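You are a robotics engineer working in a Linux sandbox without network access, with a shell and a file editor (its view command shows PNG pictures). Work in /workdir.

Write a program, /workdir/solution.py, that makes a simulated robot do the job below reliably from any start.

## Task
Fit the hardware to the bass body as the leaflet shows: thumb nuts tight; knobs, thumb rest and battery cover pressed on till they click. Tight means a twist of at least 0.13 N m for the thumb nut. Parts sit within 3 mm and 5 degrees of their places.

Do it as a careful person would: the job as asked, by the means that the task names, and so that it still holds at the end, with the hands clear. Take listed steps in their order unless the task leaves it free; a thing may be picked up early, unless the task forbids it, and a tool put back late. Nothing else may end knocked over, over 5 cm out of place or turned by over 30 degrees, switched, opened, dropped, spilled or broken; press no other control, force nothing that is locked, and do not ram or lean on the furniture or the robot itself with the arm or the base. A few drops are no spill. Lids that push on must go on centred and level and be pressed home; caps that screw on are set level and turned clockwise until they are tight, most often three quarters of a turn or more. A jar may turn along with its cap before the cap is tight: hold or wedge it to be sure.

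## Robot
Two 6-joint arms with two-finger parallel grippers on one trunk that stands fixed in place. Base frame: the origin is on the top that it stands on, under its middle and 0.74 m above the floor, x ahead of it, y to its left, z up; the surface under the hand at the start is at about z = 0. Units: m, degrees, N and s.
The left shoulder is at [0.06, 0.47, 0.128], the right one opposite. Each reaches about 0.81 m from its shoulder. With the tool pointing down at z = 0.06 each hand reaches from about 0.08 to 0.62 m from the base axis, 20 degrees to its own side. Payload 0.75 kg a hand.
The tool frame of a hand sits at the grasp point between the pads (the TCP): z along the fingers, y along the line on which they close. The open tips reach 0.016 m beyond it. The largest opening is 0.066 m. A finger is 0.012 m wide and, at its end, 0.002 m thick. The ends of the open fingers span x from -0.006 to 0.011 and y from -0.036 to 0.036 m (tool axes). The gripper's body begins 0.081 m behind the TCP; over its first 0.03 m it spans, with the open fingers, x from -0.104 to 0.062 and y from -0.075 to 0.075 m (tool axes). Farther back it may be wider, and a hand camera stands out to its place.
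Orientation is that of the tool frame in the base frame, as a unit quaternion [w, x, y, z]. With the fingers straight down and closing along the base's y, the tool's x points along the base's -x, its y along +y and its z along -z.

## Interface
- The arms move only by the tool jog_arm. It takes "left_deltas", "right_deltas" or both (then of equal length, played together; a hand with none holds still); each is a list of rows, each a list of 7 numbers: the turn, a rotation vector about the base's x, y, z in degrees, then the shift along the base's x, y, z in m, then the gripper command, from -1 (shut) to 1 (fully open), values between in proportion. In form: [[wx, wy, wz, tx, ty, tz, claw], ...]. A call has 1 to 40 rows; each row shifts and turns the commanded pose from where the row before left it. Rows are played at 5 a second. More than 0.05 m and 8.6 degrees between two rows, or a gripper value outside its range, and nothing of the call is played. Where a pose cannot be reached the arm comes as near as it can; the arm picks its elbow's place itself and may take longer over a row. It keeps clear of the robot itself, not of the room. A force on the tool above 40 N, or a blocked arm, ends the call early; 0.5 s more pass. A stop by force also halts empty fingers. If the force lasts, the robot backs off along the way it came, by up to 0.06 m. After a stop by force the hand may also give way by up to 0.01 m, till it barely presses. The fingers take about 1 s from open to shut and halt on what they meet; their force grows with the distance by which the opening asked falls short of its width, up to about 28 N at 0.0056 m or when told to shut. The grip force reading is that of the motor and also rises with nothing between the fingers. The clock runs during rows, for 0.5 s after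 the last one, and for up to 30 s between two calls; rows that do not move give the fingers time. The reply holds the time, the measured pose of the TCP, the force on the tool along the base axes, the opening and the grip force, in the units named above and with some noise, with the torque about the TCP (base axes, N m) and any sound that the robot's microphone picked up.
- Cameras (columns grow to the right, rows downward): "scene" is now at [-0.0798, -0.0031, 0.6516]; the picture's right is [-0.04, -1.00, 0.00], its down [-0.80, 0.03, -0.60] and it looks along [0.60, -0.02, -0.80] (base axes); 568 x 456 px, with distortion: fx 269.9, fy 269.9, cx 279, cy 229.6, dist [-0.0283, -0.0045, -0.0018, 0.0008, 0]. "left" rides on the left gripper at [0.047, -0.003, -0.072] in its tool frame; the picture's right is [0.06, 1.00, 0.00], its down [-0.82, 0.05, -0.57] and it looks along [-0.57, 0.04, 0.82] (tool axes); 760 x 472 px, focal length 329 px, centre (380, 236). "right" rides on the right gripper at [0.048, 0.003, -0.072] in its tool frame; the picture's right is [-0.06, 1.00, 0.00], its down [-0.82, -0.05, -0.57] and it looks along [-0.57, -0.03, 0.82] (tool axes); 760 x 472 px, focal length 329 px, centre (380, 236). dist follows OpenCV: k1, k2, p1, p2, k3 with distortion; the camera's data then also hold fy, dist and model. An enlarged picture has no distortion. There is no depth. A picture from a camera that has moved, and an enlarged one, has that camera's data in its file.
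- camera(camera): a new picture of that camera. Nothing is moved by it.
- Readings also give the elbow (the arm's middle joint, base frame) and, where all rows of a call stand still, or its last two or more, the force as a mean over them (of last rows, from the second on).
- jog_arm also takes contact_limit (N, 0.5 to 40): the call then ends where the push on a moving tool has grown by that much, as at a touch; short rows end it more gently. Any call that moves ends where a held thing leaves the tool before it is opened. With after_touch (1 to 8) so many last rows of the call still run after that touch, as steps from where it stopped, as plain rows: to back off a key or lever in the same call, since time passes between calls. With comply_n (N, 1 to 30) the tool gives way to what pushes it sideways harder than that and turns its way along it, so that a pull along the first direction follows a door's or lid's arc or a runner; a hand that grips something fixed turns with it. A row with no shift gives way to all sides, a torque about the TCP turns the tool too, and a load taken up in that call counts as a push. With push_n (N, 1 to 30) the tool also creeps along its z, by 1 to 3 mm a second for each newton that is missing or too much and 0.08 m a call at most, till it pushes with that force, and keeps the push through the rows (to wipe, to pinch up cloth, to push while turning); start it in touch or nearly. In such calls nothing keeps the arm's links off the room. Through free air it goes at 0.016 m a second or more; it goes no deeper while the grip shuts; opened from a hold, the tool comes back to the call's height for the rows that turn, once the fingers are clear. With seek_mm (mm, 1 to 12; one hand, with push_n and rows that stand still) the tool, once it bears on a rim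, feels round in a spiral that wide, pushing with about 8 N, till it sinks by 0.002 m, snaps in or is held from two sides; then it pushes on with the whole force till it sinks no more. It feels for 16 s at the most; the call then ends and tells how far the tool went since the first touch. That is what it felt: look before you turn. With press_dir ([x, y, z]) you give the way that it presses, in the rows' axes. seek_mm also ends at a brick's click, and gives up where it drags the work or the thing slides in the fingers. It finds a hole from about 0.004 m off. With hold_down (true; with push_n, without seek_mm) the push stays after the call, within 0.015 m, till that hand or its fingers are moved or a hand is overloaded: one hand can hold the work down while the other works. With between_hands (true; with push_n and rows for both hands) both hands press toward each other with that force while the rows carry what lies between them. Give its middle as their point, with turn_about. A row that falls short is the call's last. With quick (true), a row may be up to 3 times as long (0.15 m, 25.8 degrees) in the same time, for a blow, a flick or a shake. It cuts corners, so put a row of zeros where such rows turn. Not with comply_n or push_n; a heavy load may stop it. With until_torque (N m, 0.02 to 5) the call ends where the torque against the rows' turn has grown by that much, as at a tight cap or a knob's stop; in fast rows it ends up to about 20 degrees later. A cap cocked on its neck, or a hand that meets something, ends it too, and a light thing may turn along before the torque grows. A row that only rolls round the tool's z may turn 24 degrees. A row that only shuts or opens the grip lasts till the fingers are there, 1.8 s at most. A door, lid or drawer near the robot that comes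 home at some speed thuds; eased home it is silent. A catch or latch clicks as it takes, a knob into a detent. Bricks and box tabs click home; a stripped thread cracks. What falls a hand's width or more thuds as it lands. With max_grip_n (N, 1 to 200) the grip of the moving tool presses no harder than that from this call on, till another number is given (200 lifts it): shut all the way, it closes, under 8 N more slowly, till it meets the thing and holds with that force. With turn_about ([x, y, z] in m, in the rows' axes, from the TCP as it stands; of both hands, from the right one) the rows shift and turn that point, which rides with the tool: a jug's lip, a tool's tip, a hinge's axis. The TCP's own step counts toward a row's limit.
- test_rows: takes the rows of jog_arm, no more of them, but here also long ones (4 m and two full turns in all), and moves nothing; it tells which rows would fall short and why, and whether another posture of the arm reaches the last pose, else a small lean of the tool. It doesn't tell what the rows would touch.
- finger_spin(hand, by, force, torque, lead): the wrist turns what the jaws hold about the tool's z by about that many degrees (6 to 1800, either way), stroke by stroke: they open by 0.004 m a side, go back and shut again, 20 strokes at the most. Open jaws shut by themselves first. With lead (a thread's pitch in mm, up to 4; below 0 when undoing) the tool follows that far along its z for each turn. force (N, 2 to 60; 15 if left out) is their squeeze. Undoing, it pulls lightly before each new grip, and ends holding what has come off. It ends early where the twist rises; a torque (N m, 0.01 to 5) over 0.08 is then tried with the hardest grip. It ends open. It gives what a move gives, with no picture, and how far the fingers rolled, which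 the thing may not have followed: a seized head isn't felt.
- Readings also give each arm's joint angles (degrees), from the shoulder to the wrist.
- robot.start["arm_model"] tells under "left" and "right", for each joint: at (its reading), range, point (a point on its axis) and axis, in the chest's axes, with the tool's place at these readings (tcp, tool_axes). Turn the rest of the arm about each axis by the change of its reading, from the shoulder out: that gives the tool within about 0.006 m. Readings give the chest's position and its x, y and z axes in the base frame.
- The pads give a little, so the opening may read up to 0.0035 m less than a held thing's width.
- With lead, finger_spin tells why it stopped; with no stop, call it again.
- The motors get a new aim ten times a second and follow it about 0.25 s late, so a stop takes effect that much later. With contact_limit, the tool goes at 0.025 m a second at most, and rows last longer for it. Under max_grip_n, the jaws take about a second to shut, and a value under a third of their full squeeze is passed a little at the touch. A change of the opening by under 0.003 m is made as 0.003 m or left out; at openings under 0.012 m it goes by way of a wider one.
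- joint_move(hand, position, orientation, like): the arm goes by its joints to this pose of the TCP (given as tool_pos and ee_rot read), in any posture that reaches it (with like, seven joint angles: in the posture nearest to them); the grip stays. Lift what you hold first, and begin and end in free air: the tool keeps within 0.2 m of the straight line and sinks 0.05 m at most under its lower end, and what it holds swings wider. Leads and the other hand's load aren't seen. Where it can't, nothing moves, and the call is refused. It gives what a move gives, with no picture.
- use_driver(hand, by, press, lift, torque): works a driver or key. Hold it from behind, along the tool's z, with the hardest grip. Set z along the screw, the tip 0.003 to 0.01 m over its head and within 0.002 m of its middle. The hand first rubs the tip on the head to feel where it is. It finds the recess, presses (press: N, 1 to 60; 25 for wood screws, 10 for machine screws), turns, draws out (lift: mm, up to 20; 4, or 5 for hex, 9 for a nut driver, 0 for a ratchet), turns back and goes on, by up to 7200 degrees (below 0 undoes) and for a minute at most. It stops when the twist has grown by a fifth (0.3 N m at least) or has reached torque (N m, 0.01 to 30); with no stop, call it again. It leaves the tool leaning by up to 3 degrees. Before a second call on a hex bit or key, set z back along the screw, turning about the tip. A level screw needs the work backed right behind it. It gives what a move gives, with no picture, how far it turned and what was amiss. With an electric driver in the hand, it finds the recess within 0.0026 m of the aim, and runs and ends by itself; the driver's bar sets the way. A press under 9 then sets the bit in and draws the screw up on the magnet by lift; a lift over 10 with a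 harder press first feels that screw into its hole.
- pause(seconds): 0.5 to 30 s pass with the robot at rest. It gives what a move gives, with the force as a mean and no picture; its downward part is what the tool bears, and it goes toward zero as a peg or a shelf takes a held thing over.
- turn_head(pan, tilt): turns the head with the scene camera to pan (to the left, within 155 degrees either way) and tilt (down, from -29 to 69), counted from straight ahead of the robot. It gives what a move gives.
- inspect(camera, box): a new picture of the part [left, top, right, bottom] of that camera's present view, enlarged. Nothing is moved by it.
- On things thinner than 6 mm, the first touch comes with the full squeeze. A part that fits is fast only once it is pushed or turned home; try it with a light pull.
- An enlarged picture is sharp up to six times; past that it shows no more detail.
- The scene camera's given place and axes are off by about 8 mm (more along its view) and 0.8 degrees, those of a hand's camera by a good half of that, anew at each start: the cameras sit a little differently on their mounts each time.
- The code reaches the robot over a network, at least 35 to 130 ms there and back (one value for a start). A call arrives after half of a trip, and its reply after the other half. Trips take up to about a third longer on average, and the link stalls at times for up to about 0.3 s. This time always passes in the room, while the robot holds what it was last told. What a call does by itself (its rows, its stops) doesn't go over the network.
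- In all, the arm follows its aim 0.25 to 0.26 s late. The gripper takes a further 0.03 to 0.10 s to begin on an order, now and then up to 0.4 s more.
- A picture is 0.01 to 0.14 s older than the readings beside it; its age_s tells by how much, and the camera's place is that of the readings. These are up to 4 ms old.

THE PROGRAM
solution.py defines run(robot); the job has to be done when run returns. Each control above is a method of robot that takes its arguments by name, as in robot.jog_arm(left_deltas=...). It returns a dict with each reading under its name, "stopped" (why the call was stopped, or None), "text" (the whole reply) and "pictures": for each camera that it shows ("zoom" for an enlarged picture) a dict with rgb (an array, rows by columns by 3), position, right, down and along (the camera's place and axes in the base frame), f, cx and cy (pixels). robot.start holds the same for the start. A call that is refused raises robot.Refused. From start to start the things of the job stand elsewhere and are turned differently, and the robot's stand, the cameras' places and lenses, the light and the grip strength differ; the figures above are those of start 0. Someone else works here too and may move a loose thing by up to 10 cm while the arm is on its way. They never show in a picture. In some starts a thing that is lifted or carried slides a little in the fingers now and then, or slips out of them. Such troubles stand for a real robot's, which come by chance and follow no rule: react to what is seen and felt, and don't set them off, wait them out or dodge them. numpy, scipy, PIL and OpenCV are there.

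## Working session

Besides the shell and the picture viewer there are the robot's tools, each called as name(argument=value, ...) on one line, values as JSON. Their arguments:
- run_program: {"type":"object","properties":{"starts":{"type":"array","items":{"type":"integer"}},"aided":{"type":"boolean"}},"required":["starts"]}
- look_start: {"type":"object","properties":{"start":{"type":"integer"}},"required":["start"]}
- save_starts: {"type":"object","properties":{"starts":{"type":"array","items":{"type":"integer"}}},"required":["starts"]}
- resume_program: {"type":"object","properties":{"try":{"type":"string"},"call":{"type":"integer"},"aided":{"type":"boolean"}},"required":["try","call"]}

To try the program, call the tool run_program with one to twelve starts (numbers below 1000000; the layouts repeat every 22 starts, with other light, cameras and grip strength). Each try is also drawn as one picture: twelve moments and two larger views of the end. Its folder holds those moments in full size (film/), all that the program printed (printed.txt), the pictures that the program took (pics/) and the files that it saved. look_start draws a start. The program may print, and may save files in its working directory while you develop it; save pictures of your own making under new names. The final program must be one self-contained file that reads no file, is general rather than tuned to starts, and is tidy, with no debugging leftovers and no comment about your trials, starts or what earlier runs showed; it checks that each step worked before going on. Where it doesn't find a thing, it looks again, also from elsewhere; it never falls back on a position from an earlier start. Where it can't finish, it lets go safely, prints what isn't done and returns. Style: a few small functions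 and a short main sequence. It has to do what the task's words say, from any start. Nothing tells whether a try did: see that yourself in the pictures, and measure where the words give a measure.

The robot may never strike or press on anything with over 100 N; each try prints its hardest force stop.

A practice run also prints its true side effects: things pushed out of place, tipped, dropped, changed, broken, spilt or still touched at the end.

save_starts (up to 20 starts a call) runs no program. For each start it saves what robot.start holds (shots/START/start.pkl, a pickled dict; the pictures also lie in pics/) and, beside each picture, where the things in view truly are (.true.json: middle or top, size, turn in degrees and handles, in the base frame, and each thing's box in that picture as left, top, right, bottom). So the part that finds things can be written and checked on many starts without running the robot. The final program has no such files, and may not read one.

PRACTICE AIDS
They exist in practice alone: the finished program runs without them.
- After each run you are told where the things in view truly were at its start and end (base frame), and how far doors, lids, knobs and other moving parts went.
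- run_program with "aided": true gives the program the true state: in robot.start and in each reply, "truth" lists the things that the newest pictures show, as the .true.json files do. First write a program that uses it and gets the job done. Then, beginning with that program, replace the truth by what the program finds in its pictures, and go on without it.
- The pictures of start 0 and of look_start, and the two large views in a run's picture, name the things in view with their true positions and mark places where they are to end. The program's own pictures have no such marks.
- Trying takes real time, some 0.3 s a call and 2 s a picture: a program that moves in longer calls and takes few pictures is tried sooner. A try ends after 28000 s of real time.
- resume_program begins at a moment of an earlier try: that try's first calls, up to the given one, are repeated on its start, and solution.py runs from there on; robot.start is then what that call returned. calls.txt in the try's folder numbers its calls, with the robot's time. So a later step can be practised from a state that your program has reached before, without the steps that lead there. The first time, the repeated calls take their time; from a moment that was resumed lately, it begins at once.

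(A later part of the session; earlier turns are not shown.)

```bash
cd /workdir; cat src/g_arm.py src/m_main.py
```

```text
# ---------------------------------------------------------------- the arms

UPPER_ARM, FOREARM, WRIST_TO_TCP, SHOULDER_HEIGHT = np.array([59.55, 0.0, 300.0]), 300.0, 200.0, 128.0
JOINT_LOW = np.array([-170, -100, 19, -120, 15, -170]) * DEG
JOINT_HIGH = np.array([170, 68.5, 170, 120, 122, 170]) * DEG
FULL_OPENING = 66.0
TIPS = np.array([3.2, 0.0, 15.5])
FINGERS_DOWN = np.diag([-1.0, 1.0, -1.0, 1.0])


def about(axis, angles):
    """Rotation matrices about the y axis (1) or the z axis (2), for any number of angles."""
    i, j = (2, 0) if axis == 1 else (0, 1)
    matrices = np.zeros(np.shape(angles) + (3, 3))
    matrices[..., axis, axis] = 1
    matrices[..., i, i] = matrices[..., j, j] = np.cos(angles)
    matrices[..., j, i], matrices[..., i, j] = np.sin(angles), -np.sin(angles)
    return matrices


def forward(shoulder, joints):
    """The tool's pose, and the places of the upper arm's bend, the elbow and the wrist."""
    q = np.moveaxis(joints, -1, 0)
    upper = about(2, q[0]) @ about(1, q[1])
    fore = upper @ about(1, q[2])
    hand = fore @ about(2, q[3]) @ about(1, q[4]) @ about(2, q[5])
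    elbow = shoulder + upper @ UPPER_ARM
    wrist = elbow + FOREARM * fore[..., 2]
    pose = np.zeros(hand.shape[:-2] + (4, 4))
    pose[..., :3, :3], pose[..., :3, 3], pose[..., 3, 3] = hand, wrist + WRIST_TO_TCP * hand[..., 2], 1
    return pose, (shoulder + UPPER_ARM[2] * upper[..., 2], elbow, wrist)


def solve_joints(shoulder, poses):
    """Elbow-up joint angles for tool poses; a pose that is too far gets a straight arm."""
    x, y, z = np.moveaxis(poses[..., :3, 3] - WRIST_TO_TCP * poses[..., :3, 2] - shoulder, -1, 0)
    upper, bend = norm(UPPER_ARM), np.arctan2(UPPER_ARM[0], UPPER_ARM[2])
    fold = np.arccos(np.clip((x * x + y * y + z * z - upper ** 2 - FOREARM ** 2) / (2 * upper * FOREARM), -1, 1))
    waist = np.arctan2(y, x)
    lift = np.arctan2(np.hypot(x, y), z) - np.arctan2(FOREARM * np.sin(fold), upper + FOREARM * np.cos(fold)) - bend
    hand = np.swapaxes(about(2, waist) @ about(1, lift + fold + bend), -1, -2) @ poses[..., :3, :3]
    return np.stack([waist, lift, fold + bend, np.arctan2(hand[..., 1, 2], hand[..., 0, 2]),
                     np.arccos(np.clip(hand[..., 2, 2], -1, 1)), np.arctan2(hand[..., 2, 1], -hand[..., 2, 0])], -1)


def picture_pose(picture):
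    axes = Rotation.from_matrix(np.array([picture["right"], picture["down"], picture["along"]]).T)
    return pose_of(axes.as_matrix(), 1000 * np.array(picture["position"]))


class Arm:
    """One arm. Its joints are soft, so it knows how they are read, how they sag and how they stick."""
    SAG = np.array([0, 0, 1.15, 0, -0.55, 0]) * DEG
    STICK = np.array([0.14, 0.72, 0.25, 0.15, 0.05, 0.13]) * DEG
    RUN_UP = np.array([1, 1.5, 3.5, -2.5, -3, 2]) * DEG

    def __init__(self, robot, hand):
        self.robot, self.hand = robot, hand
        self.signs = np.array([1, 1, 1, 1, 1, 1] if hand == "right" else [-1, 1, 1, -1, 1, -1])
        self.nominal_shoulder = np.r_[SHOULDERS[hand], SHOULDER_HEIGHT]
        self.shoulder, self.offsets = self.nominal_shoulder, np.zeros(6)
        self.take_reading(robot.start)
        self.mount = inverse(forward(self.shoulder, self.read)[0]) @ picture_pose(robot.start["pictures"][hand])
        self.eye = self.mount
        self.slack, self.claw = np.zeros(6), FULL_OPENING
        self.held, self.grip = None, None
        self.aimed, self.clicks = self.tool[:3, :3], 0
        self.mishaps = []  # tool poses at which a step has failed

    def take_reading(self, reply):
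        """Notes the joint angles, made more exact than they are rounded by the reading of the tool's pose."""
        self.reply, self.opening = reply, 1000 * reply[self.hand + "_grip_width"]
        rounded = np.delete(reply[self.hand + "_joint angles"], 2) * DEG * self.signs
        rotation = Rotation.from_quat(np.roll(reply[self.hand + "_ee_rot"], -1)).as_matrix()
        poses = forward(self.nominal_shoulder, rounded + np.vstack([np.zeros(6), 1e-4 * np.eye(6)]))[0]
        rates = np.array([gap(other, poses[0]) / 1e-4 / spread(0.07, 0.1) for other in poses[1:]])
        miss = gap(pose_of(rotation, 1000 * np.array(reply[self.hand + "_tool_pos"])), poses[0]) / spread(0.07, 0.1)
        self.read = rounded + np.linalg.solve(rates @ rates.T + np.eye(6) / (0.05 * DEG) ** 2, rates @ miss)

    @property
    def joints(self):
        return self.read + self.offsets

    @property
    def tool(self):
        return forward(self.shoulder, self.joints)[0]

    def solve(self, poses):
        return solve_joints(self.shoulder, poses)

    def room_to_move(self, joints):
        """The least angle that is left to a joint's limit, as commanded or in truth."""
        both = np.stack([joints, joints - self.offsets - self.SAG])
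        return np.minimum(both - JOINT_LOW, JOINT_HIGH - both).min((0, -1))

    def call(self, control, **arguments):
        try:
            self.take_reading(getattr(self.robot, control)(**arguments))
        except self.robot.Refused as refusal:
            raise Trouble(f"{control} was refused: {refusal}") from refusal
        self.clicks += any(sound in str(self.reply.get("heard")) for sound in ("snap", "click"))
        return self.reply

    def jump(self, pose):
        """Moves by the joints to a pose, as it is read."""
        orientation = np.roll(Rotation.from_matrix(pose[:3, :3]).as_quat(), 1)
        self.call("joint_move", hand=self.hand, position=(pose[:3, 3] / 1000).tolist(), orientation=orientation.tolist())
        self.aimed = pose[:3, :3]

    def play(self, steps, **options):
        """Plays steps of the commanded pose; returns whether the torque that was asked for has ended them."""
        rows = np.insert(np.array(steps) / spread(1, 1000), 6, 2 * self.claw / FULL_OPENING - 1, axis=1).tolist()
        for step in steps:
            self.aimed = turn(step[:3]) @ self.aimed
        for first in range(0, len(rows), 40):
            stopped = self.call("jog_arm", **{self.hand + "_deltas": rows[first:first + 40]}, **options)["stopped"]
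            if stopped and "torque grew" in stopped:
                return True
            if stopped:
                raise Trouble(stopped)
        return False

    def follow(self, path):
        """Moves through joint angles, one per row, allowing for the play in each joint."""
        aims, slack, last = [self.joints + self.slack * self.STICK], self.slack, self.joints
        for joints in path:
            slack = np.clip(slack + (joints - last) / self.STICK * 4, -1, 1)
            aims.append(joints + slack * self.STICK)
            last = joints
        poses = forward(self.nominal_shoulder, np.array(aims) - self.offsets - self.SAG)[0]
        self.slack, steps = slack, []
        for before, after in zip(poses, poses[1:]):
            step = gap(after, before)
            count = int(max(norm(step[:3]) / (8.4 * DEG), norm(step[3:]) / 48)) + 1
            steps += [step / count] * count
        self.play(steps + [np.zeros(6)])

    def glide(self, goal, pace=8):
        """Moves the tool along a straight line by about pace mm a row, easing in at the end."""
        start = self.tool
        step = gap(goal, start)
        shares = eased(max(norm(step[3:]) / pace, norm(step[:3]) / (4 * DEG)))
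        self.follow(self.solve(np.array([moved(start, share * step) for share in shares])))

    def settle(self, goal, within, tries=5):
        """Runs up to the goal from one side again and again till the tool stands over it within so many mm."""
        joints = self.solve(goal)
        run_up = self.RUN_UP * [1, 1, np.clip((joints[2] - JOINT_LOW[2]) / self.RUN_UP[2], 0.3, 1), 1, 1, 1]
        for attempt in range(tries):
            gain = 1 if attempt == 0 or norm(miss[3:5]) > 2 else 0.7 / np.sqrt(attempt)
            aim = self.joints + gain * (joints - self.joints)
            away = [self.joints + share * (aim - run_up - self.joints) for share in (0.5, 1, 1)]
            self.follow(away + [aim - (1 - share) * run_up for share in eased(3)])
            miss = gap(goal, self.tool)
            if norm(miss[3:5]) < within and abs(miss[5]) < 2.5 and norm(miss[:3]) < max(within, 0.6) * DEG:
                break
        note("  settle", attempt, miss)

    def relax(self):
        """Brings the command to the middle of the joints' play, so that the tool stays put when it is shaken."""
        aims = np.array([self.joints + self.slack * self.STICK, self.joints])
        before, after = forward(self.nominal_shoulder, aims - self.offsets - self.SAG)[0]
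        self.slack = np.zeros(6)
        self.play([gap(after, before)])

    def roll(self, angle, pace=23.5 * DEG, wait=0, **options):
        """Turns the last joint alone to an angle, after so many rows; returns whether a torque stopped it."""
        rows = int(abs(angle - self.read[5]) / pace) + 1
        axis = self.aimed[:, 2]
        stopped = self.play([np.zeros(6)] * wait + [np.r_[axis * (angle - self.read[5]) / rows, 0, 0, 0]] * rows, **options)
        if stopped:
            self.aimed = turn(axis * (self.read[5] - angle)) @ self.aimed
        return stopped

    def push(self, force, rows):
        self.play(np.zeros((rows, 6)), push_n=force, press_dir=[0, 0, -1])

    def set_opening(self, opening, **options):
        self.claw = min(opening, FULL_OPENING)
        self.play(np.zeros((1, 6)), **options)

    def look(self, around=None, zoom=1.0):
        """A view from the hand's camera with the fingers marked as hidden; enlarged around a point if asked."""
        if zoom == 1:
            picture = self.robot.camera(camera=self.hand)["pictures"][self.hand]
        else:
            plain = View(self.robot.start["pictures"][self.hand], self.tool @ self.eye)
            picture = enlarge(self.robot, self.hand, plain.project(around), plain.rgb.shape, zoom)
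        return self.view(picture)

    def view(self, picture):
        view = View(picture, self.tool @ self.eye)
        view.hide(fingers(self.opening) + knuckles(self.opening), self.tool, 0.4)
        return view


def eased(rows):
    """Shares of a way, one per row, that start gently and end slowly."""
    time = np.linspace(0, 1, int(1.5 * rows) + 3)[1:]
    return 1 - (1 - time) ** 2 * (1 + 2 * time)


def enlarge(robot, camera, pixel, shape, zoom):
    size = np.array(shape[1::-1])
    half = size / zoom / 2
    middle = np.clip(pixel, half, size - half)
    box = [int(edge) for edge in np.r_[middle - half, middle + half]]
    return robot.inspect(camera=camera, box=box)["pictures"]["zoom"]


# ---------------------------------------------------------------- the job

ATTEMPTS = 24


def lies_at(part, seat):
    """Whether a part stands in or on its place."""
    kind = part.kind
    miss = min((gap(part.pose @ turned, seat) for turned in kind.turns), key=lambda miss: norm(miss[:3]))
    return (norm(miss[3:5]) < 2.5 and miss[5] < kind.entered and norm(miss[:2]) < 6 * DEG
            and (abs(miss[2]) < 4 * DEG or not kind.ways))


def next_part(bench, kind, place):
    """The loose part of a kind that is to go to a place next."""
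    loose = [part for part in bench.parts if part.kind is kind and part.place is None]
    if loose and bench.last_seen is None:
        return min(loose, key=lambda part: norm(gap(part.pose, bench.body @ place)[3:]))
    part = locate(bench, kind, place)
    if part is not None and part.place is None and lies_at(part, bench.body @ seat_of(bench, kind, place)):
        part.place = place
    return part


def holds(arm):
    return arm.held is not None and arm.opening > 2.5


def put_back(bench, arm):
    """Sets what the hand still holds back where it lay, or else down where the hand is, and lets go."""
    arm.call("pause", seconds=1)
    with suppress(Trouble):
        if holds(arm):
            arm.glide(within_reach(arm, raised(arm.tool, 20)), 4)
            set_down(bench, arm, arm.held.pose, arm.opening + 10)
    with suppress(Trouble):
        if holds(arm):
            arm.push(3, 25)
    if arm.held is not None:
        bench.lose(arm.held, carry(arm.tool, TIPS))
    let_go(arm, arm.opening + 10 * (arm.claw == 0))


def recover(bench):
    """After a step that failed: empties the hand, clears it away and takes stock."""
    arm = bench.working
    if arm is not None:
        arm.mishaps.append(arm.tool)
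        with suppress(Trouble):
            put_back(bench, arm)
        arm.held = None
        withdraw(bench, arm)
    if bench.body_in_doubt:
        look_again(bench)


def withdraw(bench, arm):
    """Parks the hand and gives it a fresh command there; rises first where no way is clear."""
    for _ in range(3):
        with suppress(Trouble):
            bench.park()
            arm.jump(parking_pose(arm))
            return
        with suppress(Trouble):
            arm.glide(within_reach(arm, raised(arm.tool, 50)))


def advance(bench, part, place):
    """Carries a loose part one leg nearer to its place."""
    kind = part.kind
    leg = Planner(bench.relief(part), bench.arms, part).next_leg(bench.body @ seat_of(bench, kind, place))
    if leg is None:
        bench.lose(part, part.pose[:3, 3])
        raise Trouble(f"no hand can take the {kind.name}")
    note("LEG", kind.name, leg.arm.hand, leg.grasp.width, lean_of(leg.goal @ leg.grasp.tool) / DEG, leg.purpose, leg.start, leg.goal, leg.cost)
    take(bench, part, leg)
    if leg.purpose == "fit":
        put_in(bench, part, leg, place)
    else:
        set_down(bench, leg.arm, leg.goal, leg.grasp.opening)
    if leg.purpose == "turn":
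        bench.lose(part, carry(part.pose, kind.middle))


def fill(bench, kind, place):
    """Fits a part to one place, by as many legs and attempts as it takes; returns whether that is done."""
    checkpoint(bench, sum(part.place is not None for part in bench.parts))
    part = None
    for arm in bench.arms:
        arm.mishaps = []
    for _ in range(ATTEMPTS):
        try:
            if part not in bench.parts:
                part = next_part(bench, kind, place)
            if part is None:
                return False
            if part.place is None:
                advance(bench, part, place)
            if part.place is not None:
                (screw_tight if kind.fixing == "screw" else press_home)(bench, part, place)
                return True
        except Trouble as trouble:
            print(f"Trying again with the {kind.name}: {trouble}")
            note("TROUBLE", kind.name, trouble)
            recover(bench)
    return False


def run(robot):
    bench = Bench(robot)
    steps = [(kind, place) for kind in KINDS for place in kind.places]
    try:
        view = survey(bench)
        calibrate(bench)
        list_parts(bench, view)
        while steps and fill(bench, *steps[0]):
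            steps.pop(0)
    except Trouble as trouble:
        print(f"Stopped: {trouble}")
    if bench.working is not None:
        withdraw(bench, bench.working)
    print("Not fitted: " + ", ".join(kind.name for kind, _ in steps) if steps else "All parts are fitted.")
```

```bash
cd /workdir; python3 dev/rep.py 028_start37 028_start38 | cut -c1-1400; sed -n '/CK 9/,$p' runs/028_start37/log.txt | head -90 | cut -c1-200; echo ....; tail -20 runs/028_start37/log.txt | cut -c1-200
```

```text
028_start37 21475s | 0@47 bayL32~ bayL0 P0 | 1@93 prpL0 P0 | 2@126 pipL0 | 3@145 pipL0 | 4@164 coeR8~ coeL0 | 5@201 breR0~ breL0 | 6@237 thtR0 TT15 | 7@333 thtR0~ thtL0 TT17 | 8@442 thtR0~ thtL0 TT8 | 9@536 thtR0~ <545:thumb nut held thing left tool> ex thtR0~ thtL0 <1311:thumb nut thumb nut does not get tight> TF26 <1580:humb nut thumb nut is not at its place> ex <2183:humb nut thumb nut is not at its place> ex <2845:humb nut thumb nut is not at its place> ex <2918:humb nut thumb nut is not at its place> ex <3178:humb nut thumb nut is not at its place> ex <3369:humb nut thumb nut is not at its place> ex <3794:humb nut thumb nut is not at its place> ex <4043:humb nut thumb nut is not at its place> ex <4247:humb nut thumb nut is not at its place> ex <4787:humb nut thumb nut is not at its place> ex <4976:humb nut thumb nut is not at its place> ex <5298:humb nut thumb nut is not at its place> ex <5969:thumb nut thumb nut does not get tight> TF26 <6063:humb nut thumb nut is not at its place> ex <6487:humb nut thumb nut is not at its place> ex
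028_start38 21236s | 0@45 bayL0~ <56:battery DROP> <56:battery test> ex bayL34^ ex bayL34^ <87:attery lies otherwise than was thought> bayL34^ ex bayL0~ bayR0 P0 | 1@168 prpL0 P0 | 2@203 pipL0 <211:pickup DROP> <211:pickup test> ex pipL0 | 3@243 pipL0 <253:pickup DROP> <253:pickup test> ex pipL0 <269:pickup held thing left tool> ex pipL0 | 4@302 coeR0 o | 5@342 breR0 <353:bridge plate DROP> <353:bridge plate test> ex breR0~ <385:bridge plate no clear way for arm> ex breR0~ breR0 | 6@437 thtR0 <447:thumb nut DROP> <447:thumb nut test> ex thtL0 <1160:thumb nut thumb nut does not get tight> TF26 <1573:thumb nut held thing left tool> <1922:thumb nut fingers missed thumb nut> <2327:thumb nut held thing left tool> <2336:humb nut thumb nut is not at its place> ex <2530:humb nut thumb nut is not at its place> <2722:humb nut thumb nut is not at its place> ex <2796:humb nut thumb nut is not at its place> ex <3533:thumb nut thumb nut does not get tight> <3543:humb nut thumb nut is not at its place> ex <3558:humb nut thumb nut is not at its place> ex <4031:thumb nut thumb nut does not get tight> TF26 <4378:thumb nut held thing left tool> <4623:thumb nut fingers missed thumb nut> <5291:thumb nut thumb nut does not get tight> TF26 <5448:thumb nut held thing left tool> <6150:thumb nut thumb nut does not get tight> <6159:humb nut thumb nut is not at its place> ex <6648:thumb nut thumb nut does
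536 1107s CK 9
536 1107s LEG thumb nut right 20.20 0.00 relay (485.5 -538.4 0.0 90.0°) (256.2 14.6 40.0 0.0°) 2.32
539 1116s   sight thumb nut 0.87 0.35 1.00 [-0.08  0.03  0.22] [ 1.72 -0.35  2.99]
541 1122s   settle 1 [-0.06  0.05  0.14] [-0.18  0.31 -0.2 ]
542 1124s   down [-0.14 -0.33  0.07] [-0.55  0.18 -0.11]
543 1126s   grip 18.90 20.20 32.80 [-0.09 -0.23 -0.24] [-0.43 -0.04  0.42]
545 1130s    > jog_arm stopped in row 6 (right hand): the held thing left the tool 
545 1130s TROUBLE thumb nut stopped in row 6 (right hand): the held thing left the tool; the commanded pose is now the measured one
555 1146s   examine thumb nut 0.69 0.44 0.29 (534.4 -499.3 9.9 -111.5°) 90.77 -16.15
564 1153s   again [0. 0. 0.] [-1.18  0.2   0.  ]
568 1160s   examine thumb nut 0.72 0.62 1.00 (463.5 -494.2 0.5 147.2°) 1.52 0.29
568 1160s LEG thumb nut right 20.20 0.00 relay (463.6 -494.2 0.2 57.2°) (256.2 14.6 40.0 0.0°) 2.01
570 1166s   sight thumb nut 0.60 0.18 0.87 [ 0.14 -0.   -0.01] [ 0.14 -0.85 -0.54]
571 1169s   settle 0 [-0.06 -0.11  0.32] [-0.12 -0.39 -0.61]
572 1171s   down [-0.05 -0.04 -0.05] [ 0.73 -0.66  1.24]
573 1172s   grip 19.50 20.20 32.90 [-0.05 -0.06 -0.04] [ 0.74 -0.57  1.51]
576 1180s   held 0.70 0.74 0.78 [-0.09 -1.08 -0.11] [0.35 0.24 0.47] [ 0.15 -7.07  0.03] [-0.31  0.25 -0.41]
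578 1186s   settle 1 [-0.23  0.07 -0.05] [-0.32 -0.15 -1.36]
579 1188s   laid [ 0.34 -0.23 -0.14] [-0.21  0.49 -3.18]
581 1191s LEG thumb nut left 20.20 0.00 fit (255.9 15.1 40.0 -0.1°) (222.9 156.7 45.0 -99.6°) 0.00
584 1201s   sight thumb nut 0.76 0.27 1.00 [-0.03 -0.13  0.55] [-0.46  0.38 -1.96]
586 1206s   settle 1 [-0.15 -0.26  0.05] [-0.06  0.19 -0.63]
587 1208s   down [-0.05  0.05  0.17] [-0.76 -0.24  0.28]
588 1210s   grip 19.10 20.20 33.50 [-0.12  0.22  0.16] [-0.27 -0.66  1.78]
591 1216s   body 407 [ 0.   -0.05 -0.16] [-0.64  0.48  0.12]
592 1216s   held 0.71 0.72 0.78 [-0.39 -0.84  0.07] [-1.33  0.    1.44] [-0.52 -1.18  0.15] [-1.52  0.05  1.61]
594 1222s   settle 1 [-0.    0.09  0.03] [-0.39  0.02 -0.03]
595 1222s   body 244 [ 0.02 -0.03 -0.08] [-0.39  0.07  0.08]
598 1231s   settle 2 [ 0.03 -0.17 -0.06] [-0.01  0.11 -0.49]
598 1231s   aimed (0, 0) [ 0.03 -0.17 -0.06] [-0.01  0.11 -0.49]
599 1232s   pushed [0.25 0.3  0.04] [-0.23  0.48  4.24] [0.5, -0.7, 3.1]
600 1232s   body 203 [-0.01 -0.04  0.03] [ 0.16 -0.06  0.25]
601 1232s   held 0.71 0.73 0.77 [ 0.1  -0.74 -0.01] [-0.01 -0.07 -0.53] [ 0.18 -0.94  0.02] [ 0.01 -0.1  -0.71]
601 1232s   IN 4.77 [-0.43  0.54  0.02] [-0.36  0.54  4.69]
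602 1235s   stroke 5.87 19.30 [0.14, 0.06, -0.03] 159.49 False (224.1 157.3 64.3 -38.4°)
605 1238s   body 107 [-0.13  0.03  0.07] [-0.1   0.16  0.45]
606 1238s   fitted thumb nut 0.65 1.00 [-3.06 -5.03  0.05] [ 0.85  0.05 -4.31]
608 1242s   body 154 [ 0.03 -0.02 -0.01] [ 0.31 -0.26  0.19]
609 1245s   settle 0 [ 0.15  0.06 -0.13] [-0.55  0.52 -2.01]
610 1247s   down [ 0.21  0.06 -0.02] [-0.37  0.7   0.41]
611 1248s   grip 18.90 [ 0.16  0.03 -0.01] [-0.2   0.43  0.6 ]
611 1248s   roll -160.00 160.00
613 1252s   stroke -2.00 18.90 [-0.03, -0.05, 0.02] 159.80 False (222.7 157.1 69.2 -38.7°)
614 1252s   body 84 [ 0.01 -0.    0.18] [0.56 0.22 0.17]
614 1252s   after [0.05 0.21 0.48]
615 1257s   regrip [0. 0. 0.] [0.27 0.5  0.21]
617 1267s   stroke -2.89 18.90 [0.04, 0.0, -0.02] 159.19 False (223.0 157.3 69.7 -38.2°)
618 1267s   body 81 [ 0.05  0.14 -0.07] [-0.23 -0.06  0.07]
618 1267s   after [-0.18 -0.03  0.07]
619 1272s   regrip [0. 0. 0.] [-0.42  0.08  0.06]
621 1283s   stroke -3.77 18.90 [0.16, 0.07, -0.01] 159.51 False (223.7 157.5 70.1 -38.4°)
622 1283s   body 86 [-0.04  0.11  0.11] [0.53 0.19 0.31]
622 1283s   after [-0.73 -0.08 -0.36]
623 1288s   regrip [0. 0. 0.] [ 0.23  0.15 -0.35]
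625 1299s   stroke -4.66 18.90 [0.13, 0.07, 0.01] 159.80 False (223.6 157.6 70.3 -38.6°)
626 1299s   body 88 [ 0.07 -0.03 -0.23] [-0.58 -0.21  0.01]
626 1299s   after [-0.57 -0.29 -0.57]
627 1304s   regrip [0. 0. 0.] [-0.25 -0.05 -0.32]
629 1316s   stroke -5.55 18.90 [0.2, 0.07, -0.01] 159.48 False (223.4 157.5 70.2 -38.3°)
630 1316s   body 90 [0.04 0.05 0.15] [0.34 0.05 0.04]
630 1316s   after [-0.46 -0.27 -0.5 ]
631 1320s   regrip [0. 0. 0.] [-0.22  0.05 -0.21]
633 1331s   stroke -6.43 18.90 [-0.09, -0.01, -0.02] 158.87 False (223.4 157.4 70.1 -37.7°)
634 1331s   body 79 [ 0.02  0.03 -0.06] [-0.08  0.1   0.18]
634 1331s   after [-0.35 -0.03 -0.31]
635 1336s   regrip [0. 0. 0.] [ 0.16  0.05 -0.15]
637 1346s   stroke -7.32 18.90 [0.15, 0.08, -0.02] 159.91 False (223.6 157.5 69.9 -38.8°)
638 1346s   body 90 [ 0.08  0.06 -0.01] [-0.28 -0.18 -0.26]
638 1346s   after [-0.79 -0.27 -0.36]
639 1351s   regrip [0. 0. 0.] [ 0.03  0.04 -0.06]
641 1362s   stroke -8.21 18.90 [0.11, 0.03, 0.0] 159.21 False (223.5 157.4 70.0 -38.2°)
642 1362s   body 82 [ 0.09 -0.03  0.13] [ 0.47  0.11 -0.21]
642 1362s   after [-0.68 -0.18 -0.43]
643 1366s   regrip [0. 0. 0.] [-0.05  0.07 -0.29]
645 1377s   stroke -9.09 18.90 [0.06, 0.05, -0.05] 159.90 False (223.6 157.8 70.0 -38.7°)
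646 1377s   body 87 [-0.02 -0.03 -0.04] [-0.07  0.1   0.19]
646 1377s   after [-0.71 -0.35 -0.36]
647 1381s   regrip [0. 0. 0.] [-0.08  0.07 -0.18]
649 1394s   stroke -9.98 18.90 [-0.03, 0.05, 0.03] 159.87 False (223.5 157.6 69.9 -38.7°)
650 1394s   body 81 [-0.06  0.04 -0.08] [-0.27 -0.19  0.46]
650 1394s   after [-0.56 -0.28 -0.09]
651 1399s   regrip [0. 0. 0.] [0.04 0.09 0.08]
653 1410s   stroke -10.87 18.90 [-0.04, 0.02, 0.03] 159.98 False (223.5 157.8 69.7 -38.8°)
654 1410s   body 80 [-0.07  0.01  0.02] [-0.04  0.16  0.32]
654 1410s   after [-0.7  -0.31 -0.08]
655 1414s   regrip [0. 0. 0.] [0.02 0.07 0.06]
657 1424s   stroke -11.75 18.90 [-0.22, -0.11, 0.01] 159.19 False (223.4 157.7 69.6 -38.1°)
658 1424s   body 73 [-0.02 -0.07  0.04] [ 0.04 -0.02  0.07]
658 1424s   after [-0.74 -0.34 -0.11]
659 1429s   regrip [0. 0. 0.] [-0.17 -0.16 -0.  ]
....
6798 21413s   regrip [0. 0. 0.] [ 0.31  0.34 -0.13]
6800 21424s   stroke -16.91 18.90 [-0.14, -0.12, 0.01] 159.87 False (220.4 152.6 69.9 -39.4°)
6801 21424s   body 96 [ 0.02 -0.07  0.04] [ 0.39 -0.12 -0.01]
6801 21424s   after [-0.24  0.35 -0.33]
6802 21429s   regrip [0. 0. 0.] [ 0.07  0.12 -0.1 ]
6806 21434s   body 131 [-0.04 -0.02 -0.06] [-0.54  0.07  0.2 ]
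6807 21434s   fitted thumb nut 0.80 1.00 [1.   0.32 0.04] [-0.27 -0.18 -2.65]
6809 21438s   body 205 [ 0.02 -0.01 -0.03] [ 0.19 -0.39 -0.22]
6811 21444s   settle 1 [0.15 0.34 0.45] [ 0.13  0.38 -0.76]
6812 21445s   down [ 0.01 -0.33 -0.45] [ 0.19 -0.7   0.02]
6813 21447s   grip 18.90 [ 0.14 -0.42 -0.37] [ 0.15 -0.27  0.57]
6813 21447s   roll -160.00 160.00
6815 21455s   stroke -5.81 18.90 [-0.1, -0.1, 0.0] 160.28 False (220.0 153.7 68.9 -39.3°)
6816 21455s   body 83 [-0.1   0.03  0.11] [0.14 0.34 0.36]
6816 21455s   after [-0.1  -0.7   0.69]
6817 21460s   regrip [0. 0. 0.] [ 0.17 -0.26  0.47]
6819 21471s   stroke -6.70 18.90 [0.08, -0.01, 0.0] 159.39 False (219.9 153.5 69.1 -38.7°)
6820 21471s   body 76 [ 0.1  -0.1  -0.15] [-0.53 -0.21 -0.25]
6820 21471s   after [-0.1  -0.74  0.42]
6821 21475s   regrip [0. 0. 0.] [ 0.02 -0.    0.19]
```

```bash
cd /workdir; cat src/k_fitting.py src/j_handle.py
```

```text
# ---------------------------------------------------------------- fitting parts

NUDGES = [(0, 0), (0, 0), (0.6, 0), (-0.6, 0), (0, 0.6), (0, -0.6), (1.1, 0), (-1.1, 0)]
NUT_STROKE, NUT_OPENING = 160 * DEG, 29.0
SNUG_TORQUE, TIGHT_TORQUE = 0.1, 0.19


def plate_under(bench, kind):
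    return next((part for part in bench.parts if part.kind.name == kind.plate), None)


def seat_of(bench, kind, place):
    """The part's place in the body's frame, allowing for the way in which its plate lies."""
    plate = plate_under(bench, kind)
    return place if plate is None else plate.place @ inverse(plate.kind.places[0]) @ place


def sight_seat(bench, arm, kind, place):
    """The pose of a place as this arm has it just here, and the picture that shows it."""
    body, picture = bench.locate_body(arm)
    plate = plate_under(bench, kind)
    if plate is not None:
        view = arm.view(picture)
        bench.hide_parts(view, body, but=plate)
        fit = refine(view, plate.kind.shape, body @ plate.place, spread((0.05, 0.05, 0.2), (0.5, 0.5, 0.1)), 1)
        snap("plate", view, [(plate.kind.shape, fit.pose)])
        note("  plate", fit.support, fit.length, gap(inverse(body) @ fit.pose, plate.place), gap(plate.place, plate.kind.places[0]))
        if fit.support > 0.5:
            plate.place = moved(plate.place, gap(inverse(body) @ fit.pose, plate.place) * [0, 0, 1, 1, 1, 0])
    return body @ seat_of(bench, kind, place), picture


def standing_proud(kind, pose):
    """The height of the highest corner of a part's foot, its pose being given in the frame of its place."""
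    return carry(pose, kind.points[kind.points[:, 2] < kind.shape.solids[0][:, 2].min() + 0.1] * [1, 1, 0])[:, 2].max()


def insert(bench, arm, place):
    """Lowers the held part into its place, trying a little to each side where it lands on the rim."""
    kind = arm.held.kind
    bench.travel(arm, raised(bench.body @ place, kind.travel + 22) @ inverse(arm.grip))
    seat, picture = sight_seat(bench, arm, kind, place)
    sight_held(arm, picture)
    entered = raised(bench.body @ place, kind.entered - 1) @ inverse(arm.grip)
    if bench.relief(arm.held).above(carry(entered, finger_points(arm.opening))) < 0:
        raise Trouble(f"the {kind.name} lies too deep in the fingers")
    for nudge in NUDGES:
        arm.settle(raised(seat, kind.travel + 3) @ inverse(arm.grip), 1.2)
        seat, _ = sight_seat(bench, arm, kind, place)
        aim = moved(raised(seat, kind.travel + 2.5), np.r_[0, 0, 0, arm.tool[:2, :2] @ nudge, 0])
        miss = gap(aim @ inverse(arm.grip), arm.tool)
        if norm(miss[3:5]) > 0.4 or abs(miss[5]) > 2.5:
            arm.settle(aim @ inverse(arm.grip), 0.4, 8)
        note("  aimed", nudge, gap(aim @ inverse(arm.grip), arm.tool))
        arm.push(3, 5)
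        height = gap(arm.tool @ arm.grip, seat)[5]
        note("  pushed", gap(arm.tool @ arm.grip, seat), arm.reply[arm.hand + "_contact_force"])
        if height < kind.travel - 2.5 and kind.fixing == "lay":
            arm.push(6, 2 + int(height / 2))
        seat, picture = sight_seat(bench, arm, kind, place)
        sight_held(arm, picture, gap(arm.tool @ arm.grip, seat)[5])
        height = standing_proud(kind, inverse(seat) @ arm.tool @ arm.grip)
        note("  IN" if height < kind.entered else "  OUT", height, gap(arm.tool @ arm.grip, seat))
        if height < kind.entered:
            return seat
        arm.glide(raised(arm.tool, kind.travel + 6 - gap(arm.tool @ arm.grip, seat)[5]), 4)
        sight_held(arm)
    raise Trouble(f"the {kind.name} does not go in")


def fit_at_place(bench, part, place):
    """Looks at a place for a part; returns the best fit, and the poses of the place and the body as they are seen."""
    kind, arm = part.kind, bench.working
    body, picture = bench.sight_body(arm) if arm else (None, None)
    if body is None or norm(gap(body @ place, arm.tool)[3:]) > 110:
        arm = look_over(bench, carry(bench.body @ place, kind.middle), 150)
        body, picture = bench.locate_body(arm)
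    seat = body @ seat_of(bench, kind, place)
    view = close_view(arm, kind, seat, picture)
    bench.hide_parts(view, body, but=part)
    fit = max((refine(view, kind.showing(height), raised(seat, height), spread((2, 2, 1), (0.6, 0.6, 2)), 1.5)
               for height in np.arange(0, kind.travel + 2, 2)), key=lambda fit: fit.quality)
    snap("fitted", view, [(kind.showing(0), fit.pose)])
    note("  fitted", kind.name, fit.support, fit.seen, gap(fit.pose, seat))
    return fit, seat, body


def sight_fitted(bench, part, place):
    """Checks that a part lies at its place; returns how far it stands proud."""
    fit, seat, body = fit_at_place(bench, part, place)
    if fit.support < 0.5 or norm(gap(fit.pose, seat)[3:5]) > 2.5:
        bench.lose(part, seat[:3, 3])
        raise Trouble(f"the {part.kind.name} is not at its place")
    shift = gap(inverse(body) @ fit.pose, inverse(body) @ seat)
    part.place = moved(seat_of(bench, part.kind, place), shift * [0, 0, 1, 1, 1, 0])
    return shift[5]


def handiest(bench, tools, costs, load, without=None):
    """The arm, and the one of the tool poses, that is easiest to work with and clear of everything."""
    relief, rated = bench.relief(without), []
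    for arm in bench.arms:
        own, joints = strain(arm, tools, 12)
        own += costs + relief.cramp(arm, tools) + 0.7 * (arm is not bench.working) + np.abs(joints[:, 5] - arm.joints[5]) / 10
        own[relief.clearance(arm, joints, load) < 0.7] = np.inf
        rated.append((own.min(), arm, tools[own.argmin()]))
    cost, arm, tool = min(rated, key=lambda entry: entry[0])
    if not np.isfinite(cost):
        raise Trouble("no hand gets there")
    return arm, tool


def press(bench, part, place, force):
    """Presses a part down with shut fingertips; returns whether it clicked and how far it then stood proud."""
    kind = part.kind
    tools = np.array([tool_at(carry(bench.body @ part.place, kind.pad) + 3 * UP, yaw * DEG, lean * DEG)
                      for yaw in range(0, 360, 15) for lean in (0, 6, -6, 12, -12, 20, -20, 30, -30, 40, -40)])
    costs = lean_of(tools) / DEG / 10 + bench.relief().lack_of_grain(tools)
    arm, tool = handiest(bench, tools, costs, finger_points(6), part)
    in_place = inverse(bench.body @ seat_of(bench, kind, place)) @ raised(tool, -3)
    bench.travel(arm, raised(tool, max(kind.travel, 15) + 10))
    seat, _ = sight_seat(bench, arm, kind, place)
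    arm.claw, clicks = 0, arm.clicks
    arm.settle(raised(seat @ in_place, kind.travel + 3), 1.0)
    arm.push(4, 4 + int(kind.travel / 2))
    note("  touch", gap(arm.tool, seat @ in_place))
    arm.push(force, 8)
    note("  pressed", arm.clicks - clicks, gap(arm.tool, seat @ in_place), arm.reply[arm.hand + "_contact_force"])
    seat, _ = sight_seat(bench, arm, kind, place)
    height = gap(arm.tool, seat @ in_place)[5]
    note("  tips", gap(arm.tool, seat @ in_place))
    arm.glide(within_reach(arm, raised(arm.tool, 12 + max(-carry(place, kind.pad)[2], 0))), 5)
    arm.claw = FULL_OPENING
    arm.glide(within_reach(arm, raised(arm.tool, 15)))
    return arm.clicks > clicks, height


def free_roll(bench, arm, part):
    """The range through which the last joint can turn from where it is, with the hand clear of everything."""
    rolls = np.linspace(-NUT_STROKE, NUT_STROKE, 33)
    joints = np.c_[np.tile(arm.joints[:5], (len(rolls), 1)), rolls + arm.offsets[5]]
    blocked = rolls[bench.relief(part).clear_by(carry(forward(arm.shoulder, joints)[0], HAND_POINTS)) < 6]
    return (max(blocked[blocked < arm.read[5]] + 10 * DEG, default=-NUT_STROKE),
            min(blocked[blocked > arm.read[5]] - 10 * DEG, default=NUT_STROKE))


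def nut_grip(seat, foot):
    """Where the tool belongs to turn a nut whose foot is so high above its seat."""
    return carry(seat, (0, 0, max(foot + 5.5, 9) + TIPS[2]))


def grips_nut(arm):
    return 17 < arm.opening < 22.5


def regrip(bench, arm, part, place, roll):
    """Turns the open fingers back round the nut and shuts them again; returns False if the hand has strayed."""
    body, _ = bench.sight_body(arm)
    seat = (bench.body if body is None else body) @ place
    goal = nut_grip(seat, part.foot)
    note("  after", goal - arm.tool[:3, 3])
    swept = bench.body @ place @ inverse(seat) @ arm.tool @ part.kind.turns
    if bench.relief(part).above(carry(swept, finger_points(NUT_OPENING))).min() < 0.5:
        return False
    arm.claw = NUT_OPENING
    arm.roll(roll, wait=3)
    miss = goal - arm.tool[:3, 3]
    note("  regrip", np.r_[0, 0, 0, 0.7 * miss])
    if norm(miss[:2]) > 3.5 or not -3.5 < miss[2] < 6:
        return False
    arm.claw = 0
    arm.play([np.r_[0.5 * np.cross(arm.tool[:3, 2], -seat[:3, 2]), 0.6 * miss]] + [np.zeros(6)] * 4)
    return grips_nut(arm)


def stroke(arm, part, last, **options):
    """Turns the gripped nut on till the last joint is at an angle; returns whether it has come to bear."""
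    roll = arm.read[5]
    free = part.foot > 0.6 + (last - roll) / (2 * np.pi) * NUT_PITCH
    snug = arm.roll(last, (23.5 if free else 8.1) * DEG, until_torque=SNUG_TORQUE, max_grip_n=18 if free else 200,
                    **options)
    part.foot -= (arm.read[5] - roll) / (2 * np.pi) * NUT_PITCH
    note("  stroke", part.foot, arm.opening, arm.reply[arm.hand + "_ft_torque"], arm.read[5] / DEG, snug, arm.tool)
    return snug


def run_down(bench, arm, part, place):
    """Turns the gripped nut down its stud stroke by stroke; returns whether it has come to bear."""
    first, last = free_roll(bench, arm, part)
    note("  roll", first / DEG, last / DEG)
    arm.relax()
    for _ in range(12):
        if stroke(arm, part, last):
            return True
        if not regrip(bench, arm, part, place, first):
            break
    return False


def grip_nut(bench, part, place):
    """Comes down on a nut that stands on its stud and grips it, with room left to turn it."""
    point = nut_grip(bench.body @ place, part.foot)
    tools = np.array([upright(*point, yaw * DEG) @ FINGERS_DOWN for yaw in range(0, 360, 10)])
    ahead = tools[:, None] @ np.array([upright(yaw=roll) for roll in (0.4, 0.8, 1.2)])
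    relief = bench.relief(part)
    costs = 3.0 * (relief.clear_by(carry(ahead, HAND_POINTS)).min(1) < 6) + relief.lack_of_grain(tools)
    arm, tool = handiest(bench, tools, costs, finger_points(NUT_OPENING), part)
    tool = tool @ upright(yaw=min(90 * DEG - arm.solve(tool)[5], 0))
    bench.travel(arm, raised(tool, 25))
    tool[:3, 3] = nut_grip(sight_seat(bench, arm, part.kind, place)[0], part.foot)
    arm.claw = NUT_OPENING + 3
    arm.settle(raised(tool, 9), 0.8)
    close_on(arm, tool)
    note("  grip", arm.opening, gap(tool, arm.tool))
    if not grips_nut(arm):
        raise Trouble("the fingers missed the thumb nut")
    return arm


def wind_up(arm):
    """Turns the gripped nut by small steps; returns whether it has borne the full twist at rest."""
    arm.relax()
    twists = [0]
    while len(twists) < 26 and max(twists) < TIGHT_TORQUE + 0.03 and grips_nut(arm):
        arm.play([np.r_[arm.aimed[:, 2] * (2.5 if twists[-1] < 0.13 else 1.5) * DEG, 0, 0, 0]] + [np.zeros(6)] * 3)
        twists.append(-arm.tool[:3, 2] @ arm.reply[arm.hand + "_ft_torque"])
    note("  tighten", max(twists) > TIGHT_TORQUE, len(twists), np.round(twists, 2).tolist(), arm.opening)
    return max(twists) > TIGHT_TORQUE


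def screw_tight(bench, part, place):
    """Screws a nut that stands on its stud down till it takes the full twist."""
    snug, tight = part.foot < 0.5, False
    for _ in range(12):
        foot = sight_fitted(bench, part, place)
        if tight and foot < 3:
            return
        part.foot = np.clip(part.foot, foot - 2.5, foot + 2.5)
        arm = grip_nut(bench, part, place)
        tight = snug and wind_up(arm)
        snug = tight or run_down(bench, arm, part, place)
        let_go(arm, NUT_OPENING + 3)
    raise Trouble("the thumb nut does not get tight")


def press_home(bench, part, place):
    """Presses a part that lies at its place till it clicks, or is seen or felt to be home."""
    kind = part.kind
    height = sight_fitted(bench, part, place)
    if kind.fixing == "lay" and kind.sink < 5 and height < 1.5:
        return
    for force in (20, 30, 30) if kind.fixing == "click" else (6, 12):
        clicked, height = press(bench, part, place, force)
        sight_fitted(bench, part, place)
        if clicked or (kind.fixing == "lay" and height < 2):
            return
    if height > 1:
        raise Trouble(f"the {kind.name} does not go home")


def put_in(bench, part, leg, place):
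    """Brings the held part to its place and lets go of it there."""
    arm, kind = leg.arm, part.kind
    insert(bench, arm, min(place @ kind.turns, key=lambda turned: norm(gap(bench.body @ turned, leg.goal)[:3])))
    part.place, part.pose, arm.held = place, bench.body @ place, None
    if kind.fixing == "screw":
        part.foot = NUT_DROP
        stroke(arm, part, free_roll(bench, arm, part)[1], push_n=3, press_dir=[0, 0, -1])
    let_go(arm, leg.grasp.width + 8)


# ---------------------------------------------------------------- handling parts

SHOULDER_BULGE = 120  # a part nearer to a shoulder's axis than this is drawn out as it is lifted


def close_view(arm, kind, pose, picture=None, most=3.5):
    """A view from the hand's camera, enlarged so that the part fills about half of it."""
    plain = View(arm.robot.start["pictures"][arm.hand], arm.tool @ arm.eye)
    pixels = plain.project(carry(pose, kind.points))
    zoom = min((0.55 * np.array(plain.rgb.shape[1::-1]) / np.ptp(pixels, axis=0)).min(), most)
    if zoom > 1.3:
        return arm.look(carry(pose, kind.middle), zoom)
    return arm.look() if picture is None else arm.view(picture)


def sight_loose(bench, arm, part, pose):
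    """Looks for a loose part near a pose, from close by, and notes where it lies."""
    kind = part.kind
    view = close_view(arm, kind, pose, most=2)
    bench.hide_parts(view, bench.body, but=part)
    yaws = np.arange(-9, 9.1, 150 / kind.size.max()) * DEG if kind.ways or abs(pose[2, 2]) < 0.9 else [0]
    poses = [moved(pose, np.r_[0, 0, yaw, 0, 0, z]) for yaw in yaws for z in (0, -5, 5)]
    starts = search(view, kind.shape, poses, 12 + kind.size.max() / 4, 1 if kind.size.max() < WIDEST_GRASP else 1.5, 6)
    fits = [refine(view, kind.shape, start, spread((0.6, 0.6, 3), 4), 2) for start in starts]
    best = max(fits, key=lambda fit: fit.quality).pose
    fits += [refine(view, kind.shape, view.slid(best, rise), spread((0.6, 0.6, 3), (4, 4, 1)), 2) for rise in (-6, -3, 3, 6)]
    fit = max(fits, key=lambda fit: fit.quality)
    if tilt_of(pose) > 45 * DEG:
        fit, first = right_way_round(view, kind, fit), fit
        pose = pose if fit is first else fit.pose
    snap("part", view, [(kind.shape, fit.pose)])
    note("  sight", kind.name, fit.support, fit.strength, fit.seen, gap(fit.pose, pose))
    if fit.support < 0.55 or (fit.seen < 0.4 and fit.length < 150):
        bench.lose(part, pose[:3, 3])
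        raise Trouble(f"the {kind.name} is not where it was")
    part.pose = moved(pose, gap(fit.pose, pose) * [0, 0, 1, 1, 1, 1])


def sight_held(arm, picture=None, height=100.0):
    """Measures how the held part lies in the fingers, where it may have slid; height is that above its place."""
    kind, pose, axes = arm.held.kind, arm.tool @ arm.grip, arm.tool[:3, :3]
    shape, view = kind.showing(height), close_view(arm, kind, pose, picture)
    fit = refine(view, shape, pose, spread(1, (1.5, 0.5, 1)), 1.5, axes)
    pivot = arm.tool @ pose_of(None, TIPS)
    slides = [pivot @ twist(np.r_[0, tilt * DEG, 0, x, 0, z]) @ inverse(pivot) @ pose
              for tilt in (0, -6, 6) for x in (0, -3, 3) for z in (0, -3, 3, 6)]
    slid = max((refine(view, shape, pose, spread((1.5, 6, 1.5), (4, 0.5, 4)), 1.5, axes, start) for start in slides),
               key=lambda fit: fit.support)
    note("  held", fit.support, slid.support, fit.seen, gap(inverse(arm.tool) @ fit.pose, arm.grip), gap(inverse(arm.tool) @ slid.pose, arm.grip))
    fit = slid if slid.support > fit.support + 0.05 else fit
    snap("held", view, [(shape, fit.pose)])
    if fit.support < 0.4:
        raise Trouble(f"the {kind.name} does not lie in the fingers as it should")
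    arm.grip = inverse(arm.tool) @ fit.pose


def close_on(arm, tool):
    """Lowers the open fingers to a pose and shuts them with the full grip."""
    for blocked in (8, 4, 0):
        arm.glide(tool, 4)
        miss = gap(tool, arm.tool)
        note("  down", miss)
        if -1.4 < miss[5] < 2.5 or miss[5] < -blocked:
            break
    if max(norm(miss[3:5]), abs(miss[5])) > 3.5:
        raise Trouble("the hand does not get there")
    arm.set_opening(0, max_grip_n=200)


def take(bench, part, leg):
    """Looks at the part from close by, grips it and lifts it a little."""
    arm, grasp, kind = leg.arm, leg.grasp, part.kind
    tool = leg.start @ grasp.tool
    over_top = (carry(leg.start, kind.points)[:, 2].max() - carry(tool, TIPS)[2]) / np.cos(lean_of(tool))
    bench.travel(arm, backed_off(tool, over_top + 25))
    if arm.claw < grasp.opening - 5:
        arm.set_opening(grasp.opening)
    sight_loose(bench, arm, part, leg.start)
    tool = part.pose @ grasp.tool
    if np.any(np.abs(gap(part.pose, leg.start)) > spread(20, 8)):
        raise Trouble(f"the {kind.name} lies otherwise than was thought")
    arm.claw = grasp.opening
    arm.settle(backed_off(tool, min(over_top, 12) + 4), 1.0)
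    close_on(arm, tool)
    note("  grip", arm.opening, grasp.width, arm.reply[arm.hand + "_gripper_force"], gap(tool, arm.tool))
    if not -5 < arm.opening - grasp.width < 2:
        bench.lose(part, part.pose[:3, 3])
        arm.set_opening(grasp.opening)
        raise Trouble(f"the fingers missed the {kind.name}")
    arm.held, arm.grip = part, inverse(arm.tool) @ part.pose
    arm.grip[1, 3] += carry(inverse(grasp.tool), kind.middle)[1] - carry(arm.grip, kind.middle)[1]
    nearest = min(carry(part.pose, kind.points)[:, :2] - arm.shoulder[:2], key=norm)
    outward = np.r_[0, 0, 0, nearest * max(SHOULDER_BULGE / norm(nearest) - 1, 0), 0]
    part.pose = moved(part.pose, outward)
    arm.glide(raised(moved(arm.tool, outward), 12), 3)


def let_go(arm, opening):
    arm.set_opening(opening)
    arm.held = None
    arm.glide(within_reach(arm, backed_off(arm.tool, 25)))


def set_down(bench, arm, goal, opening):
    """Sets the held part down in a pose on a free spot."""
    part = arm.held
    bench.travel(arm, raised(goal, 20) @ inverse(arm.grip))
    sight_held(arm)
    arm.settle(raised(goal, 5) @ inverse(arm.grip), 1.5)
    arm.push(3, 6)
    note("  laid", gap(arm.tool @ arm.grip, goal))
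    part.pose = moved(goal, gap(arm.tool @ arm.grip, goal) * [0, 0, 1, 1, 1, 0])
    let_go(arm, opening)
```

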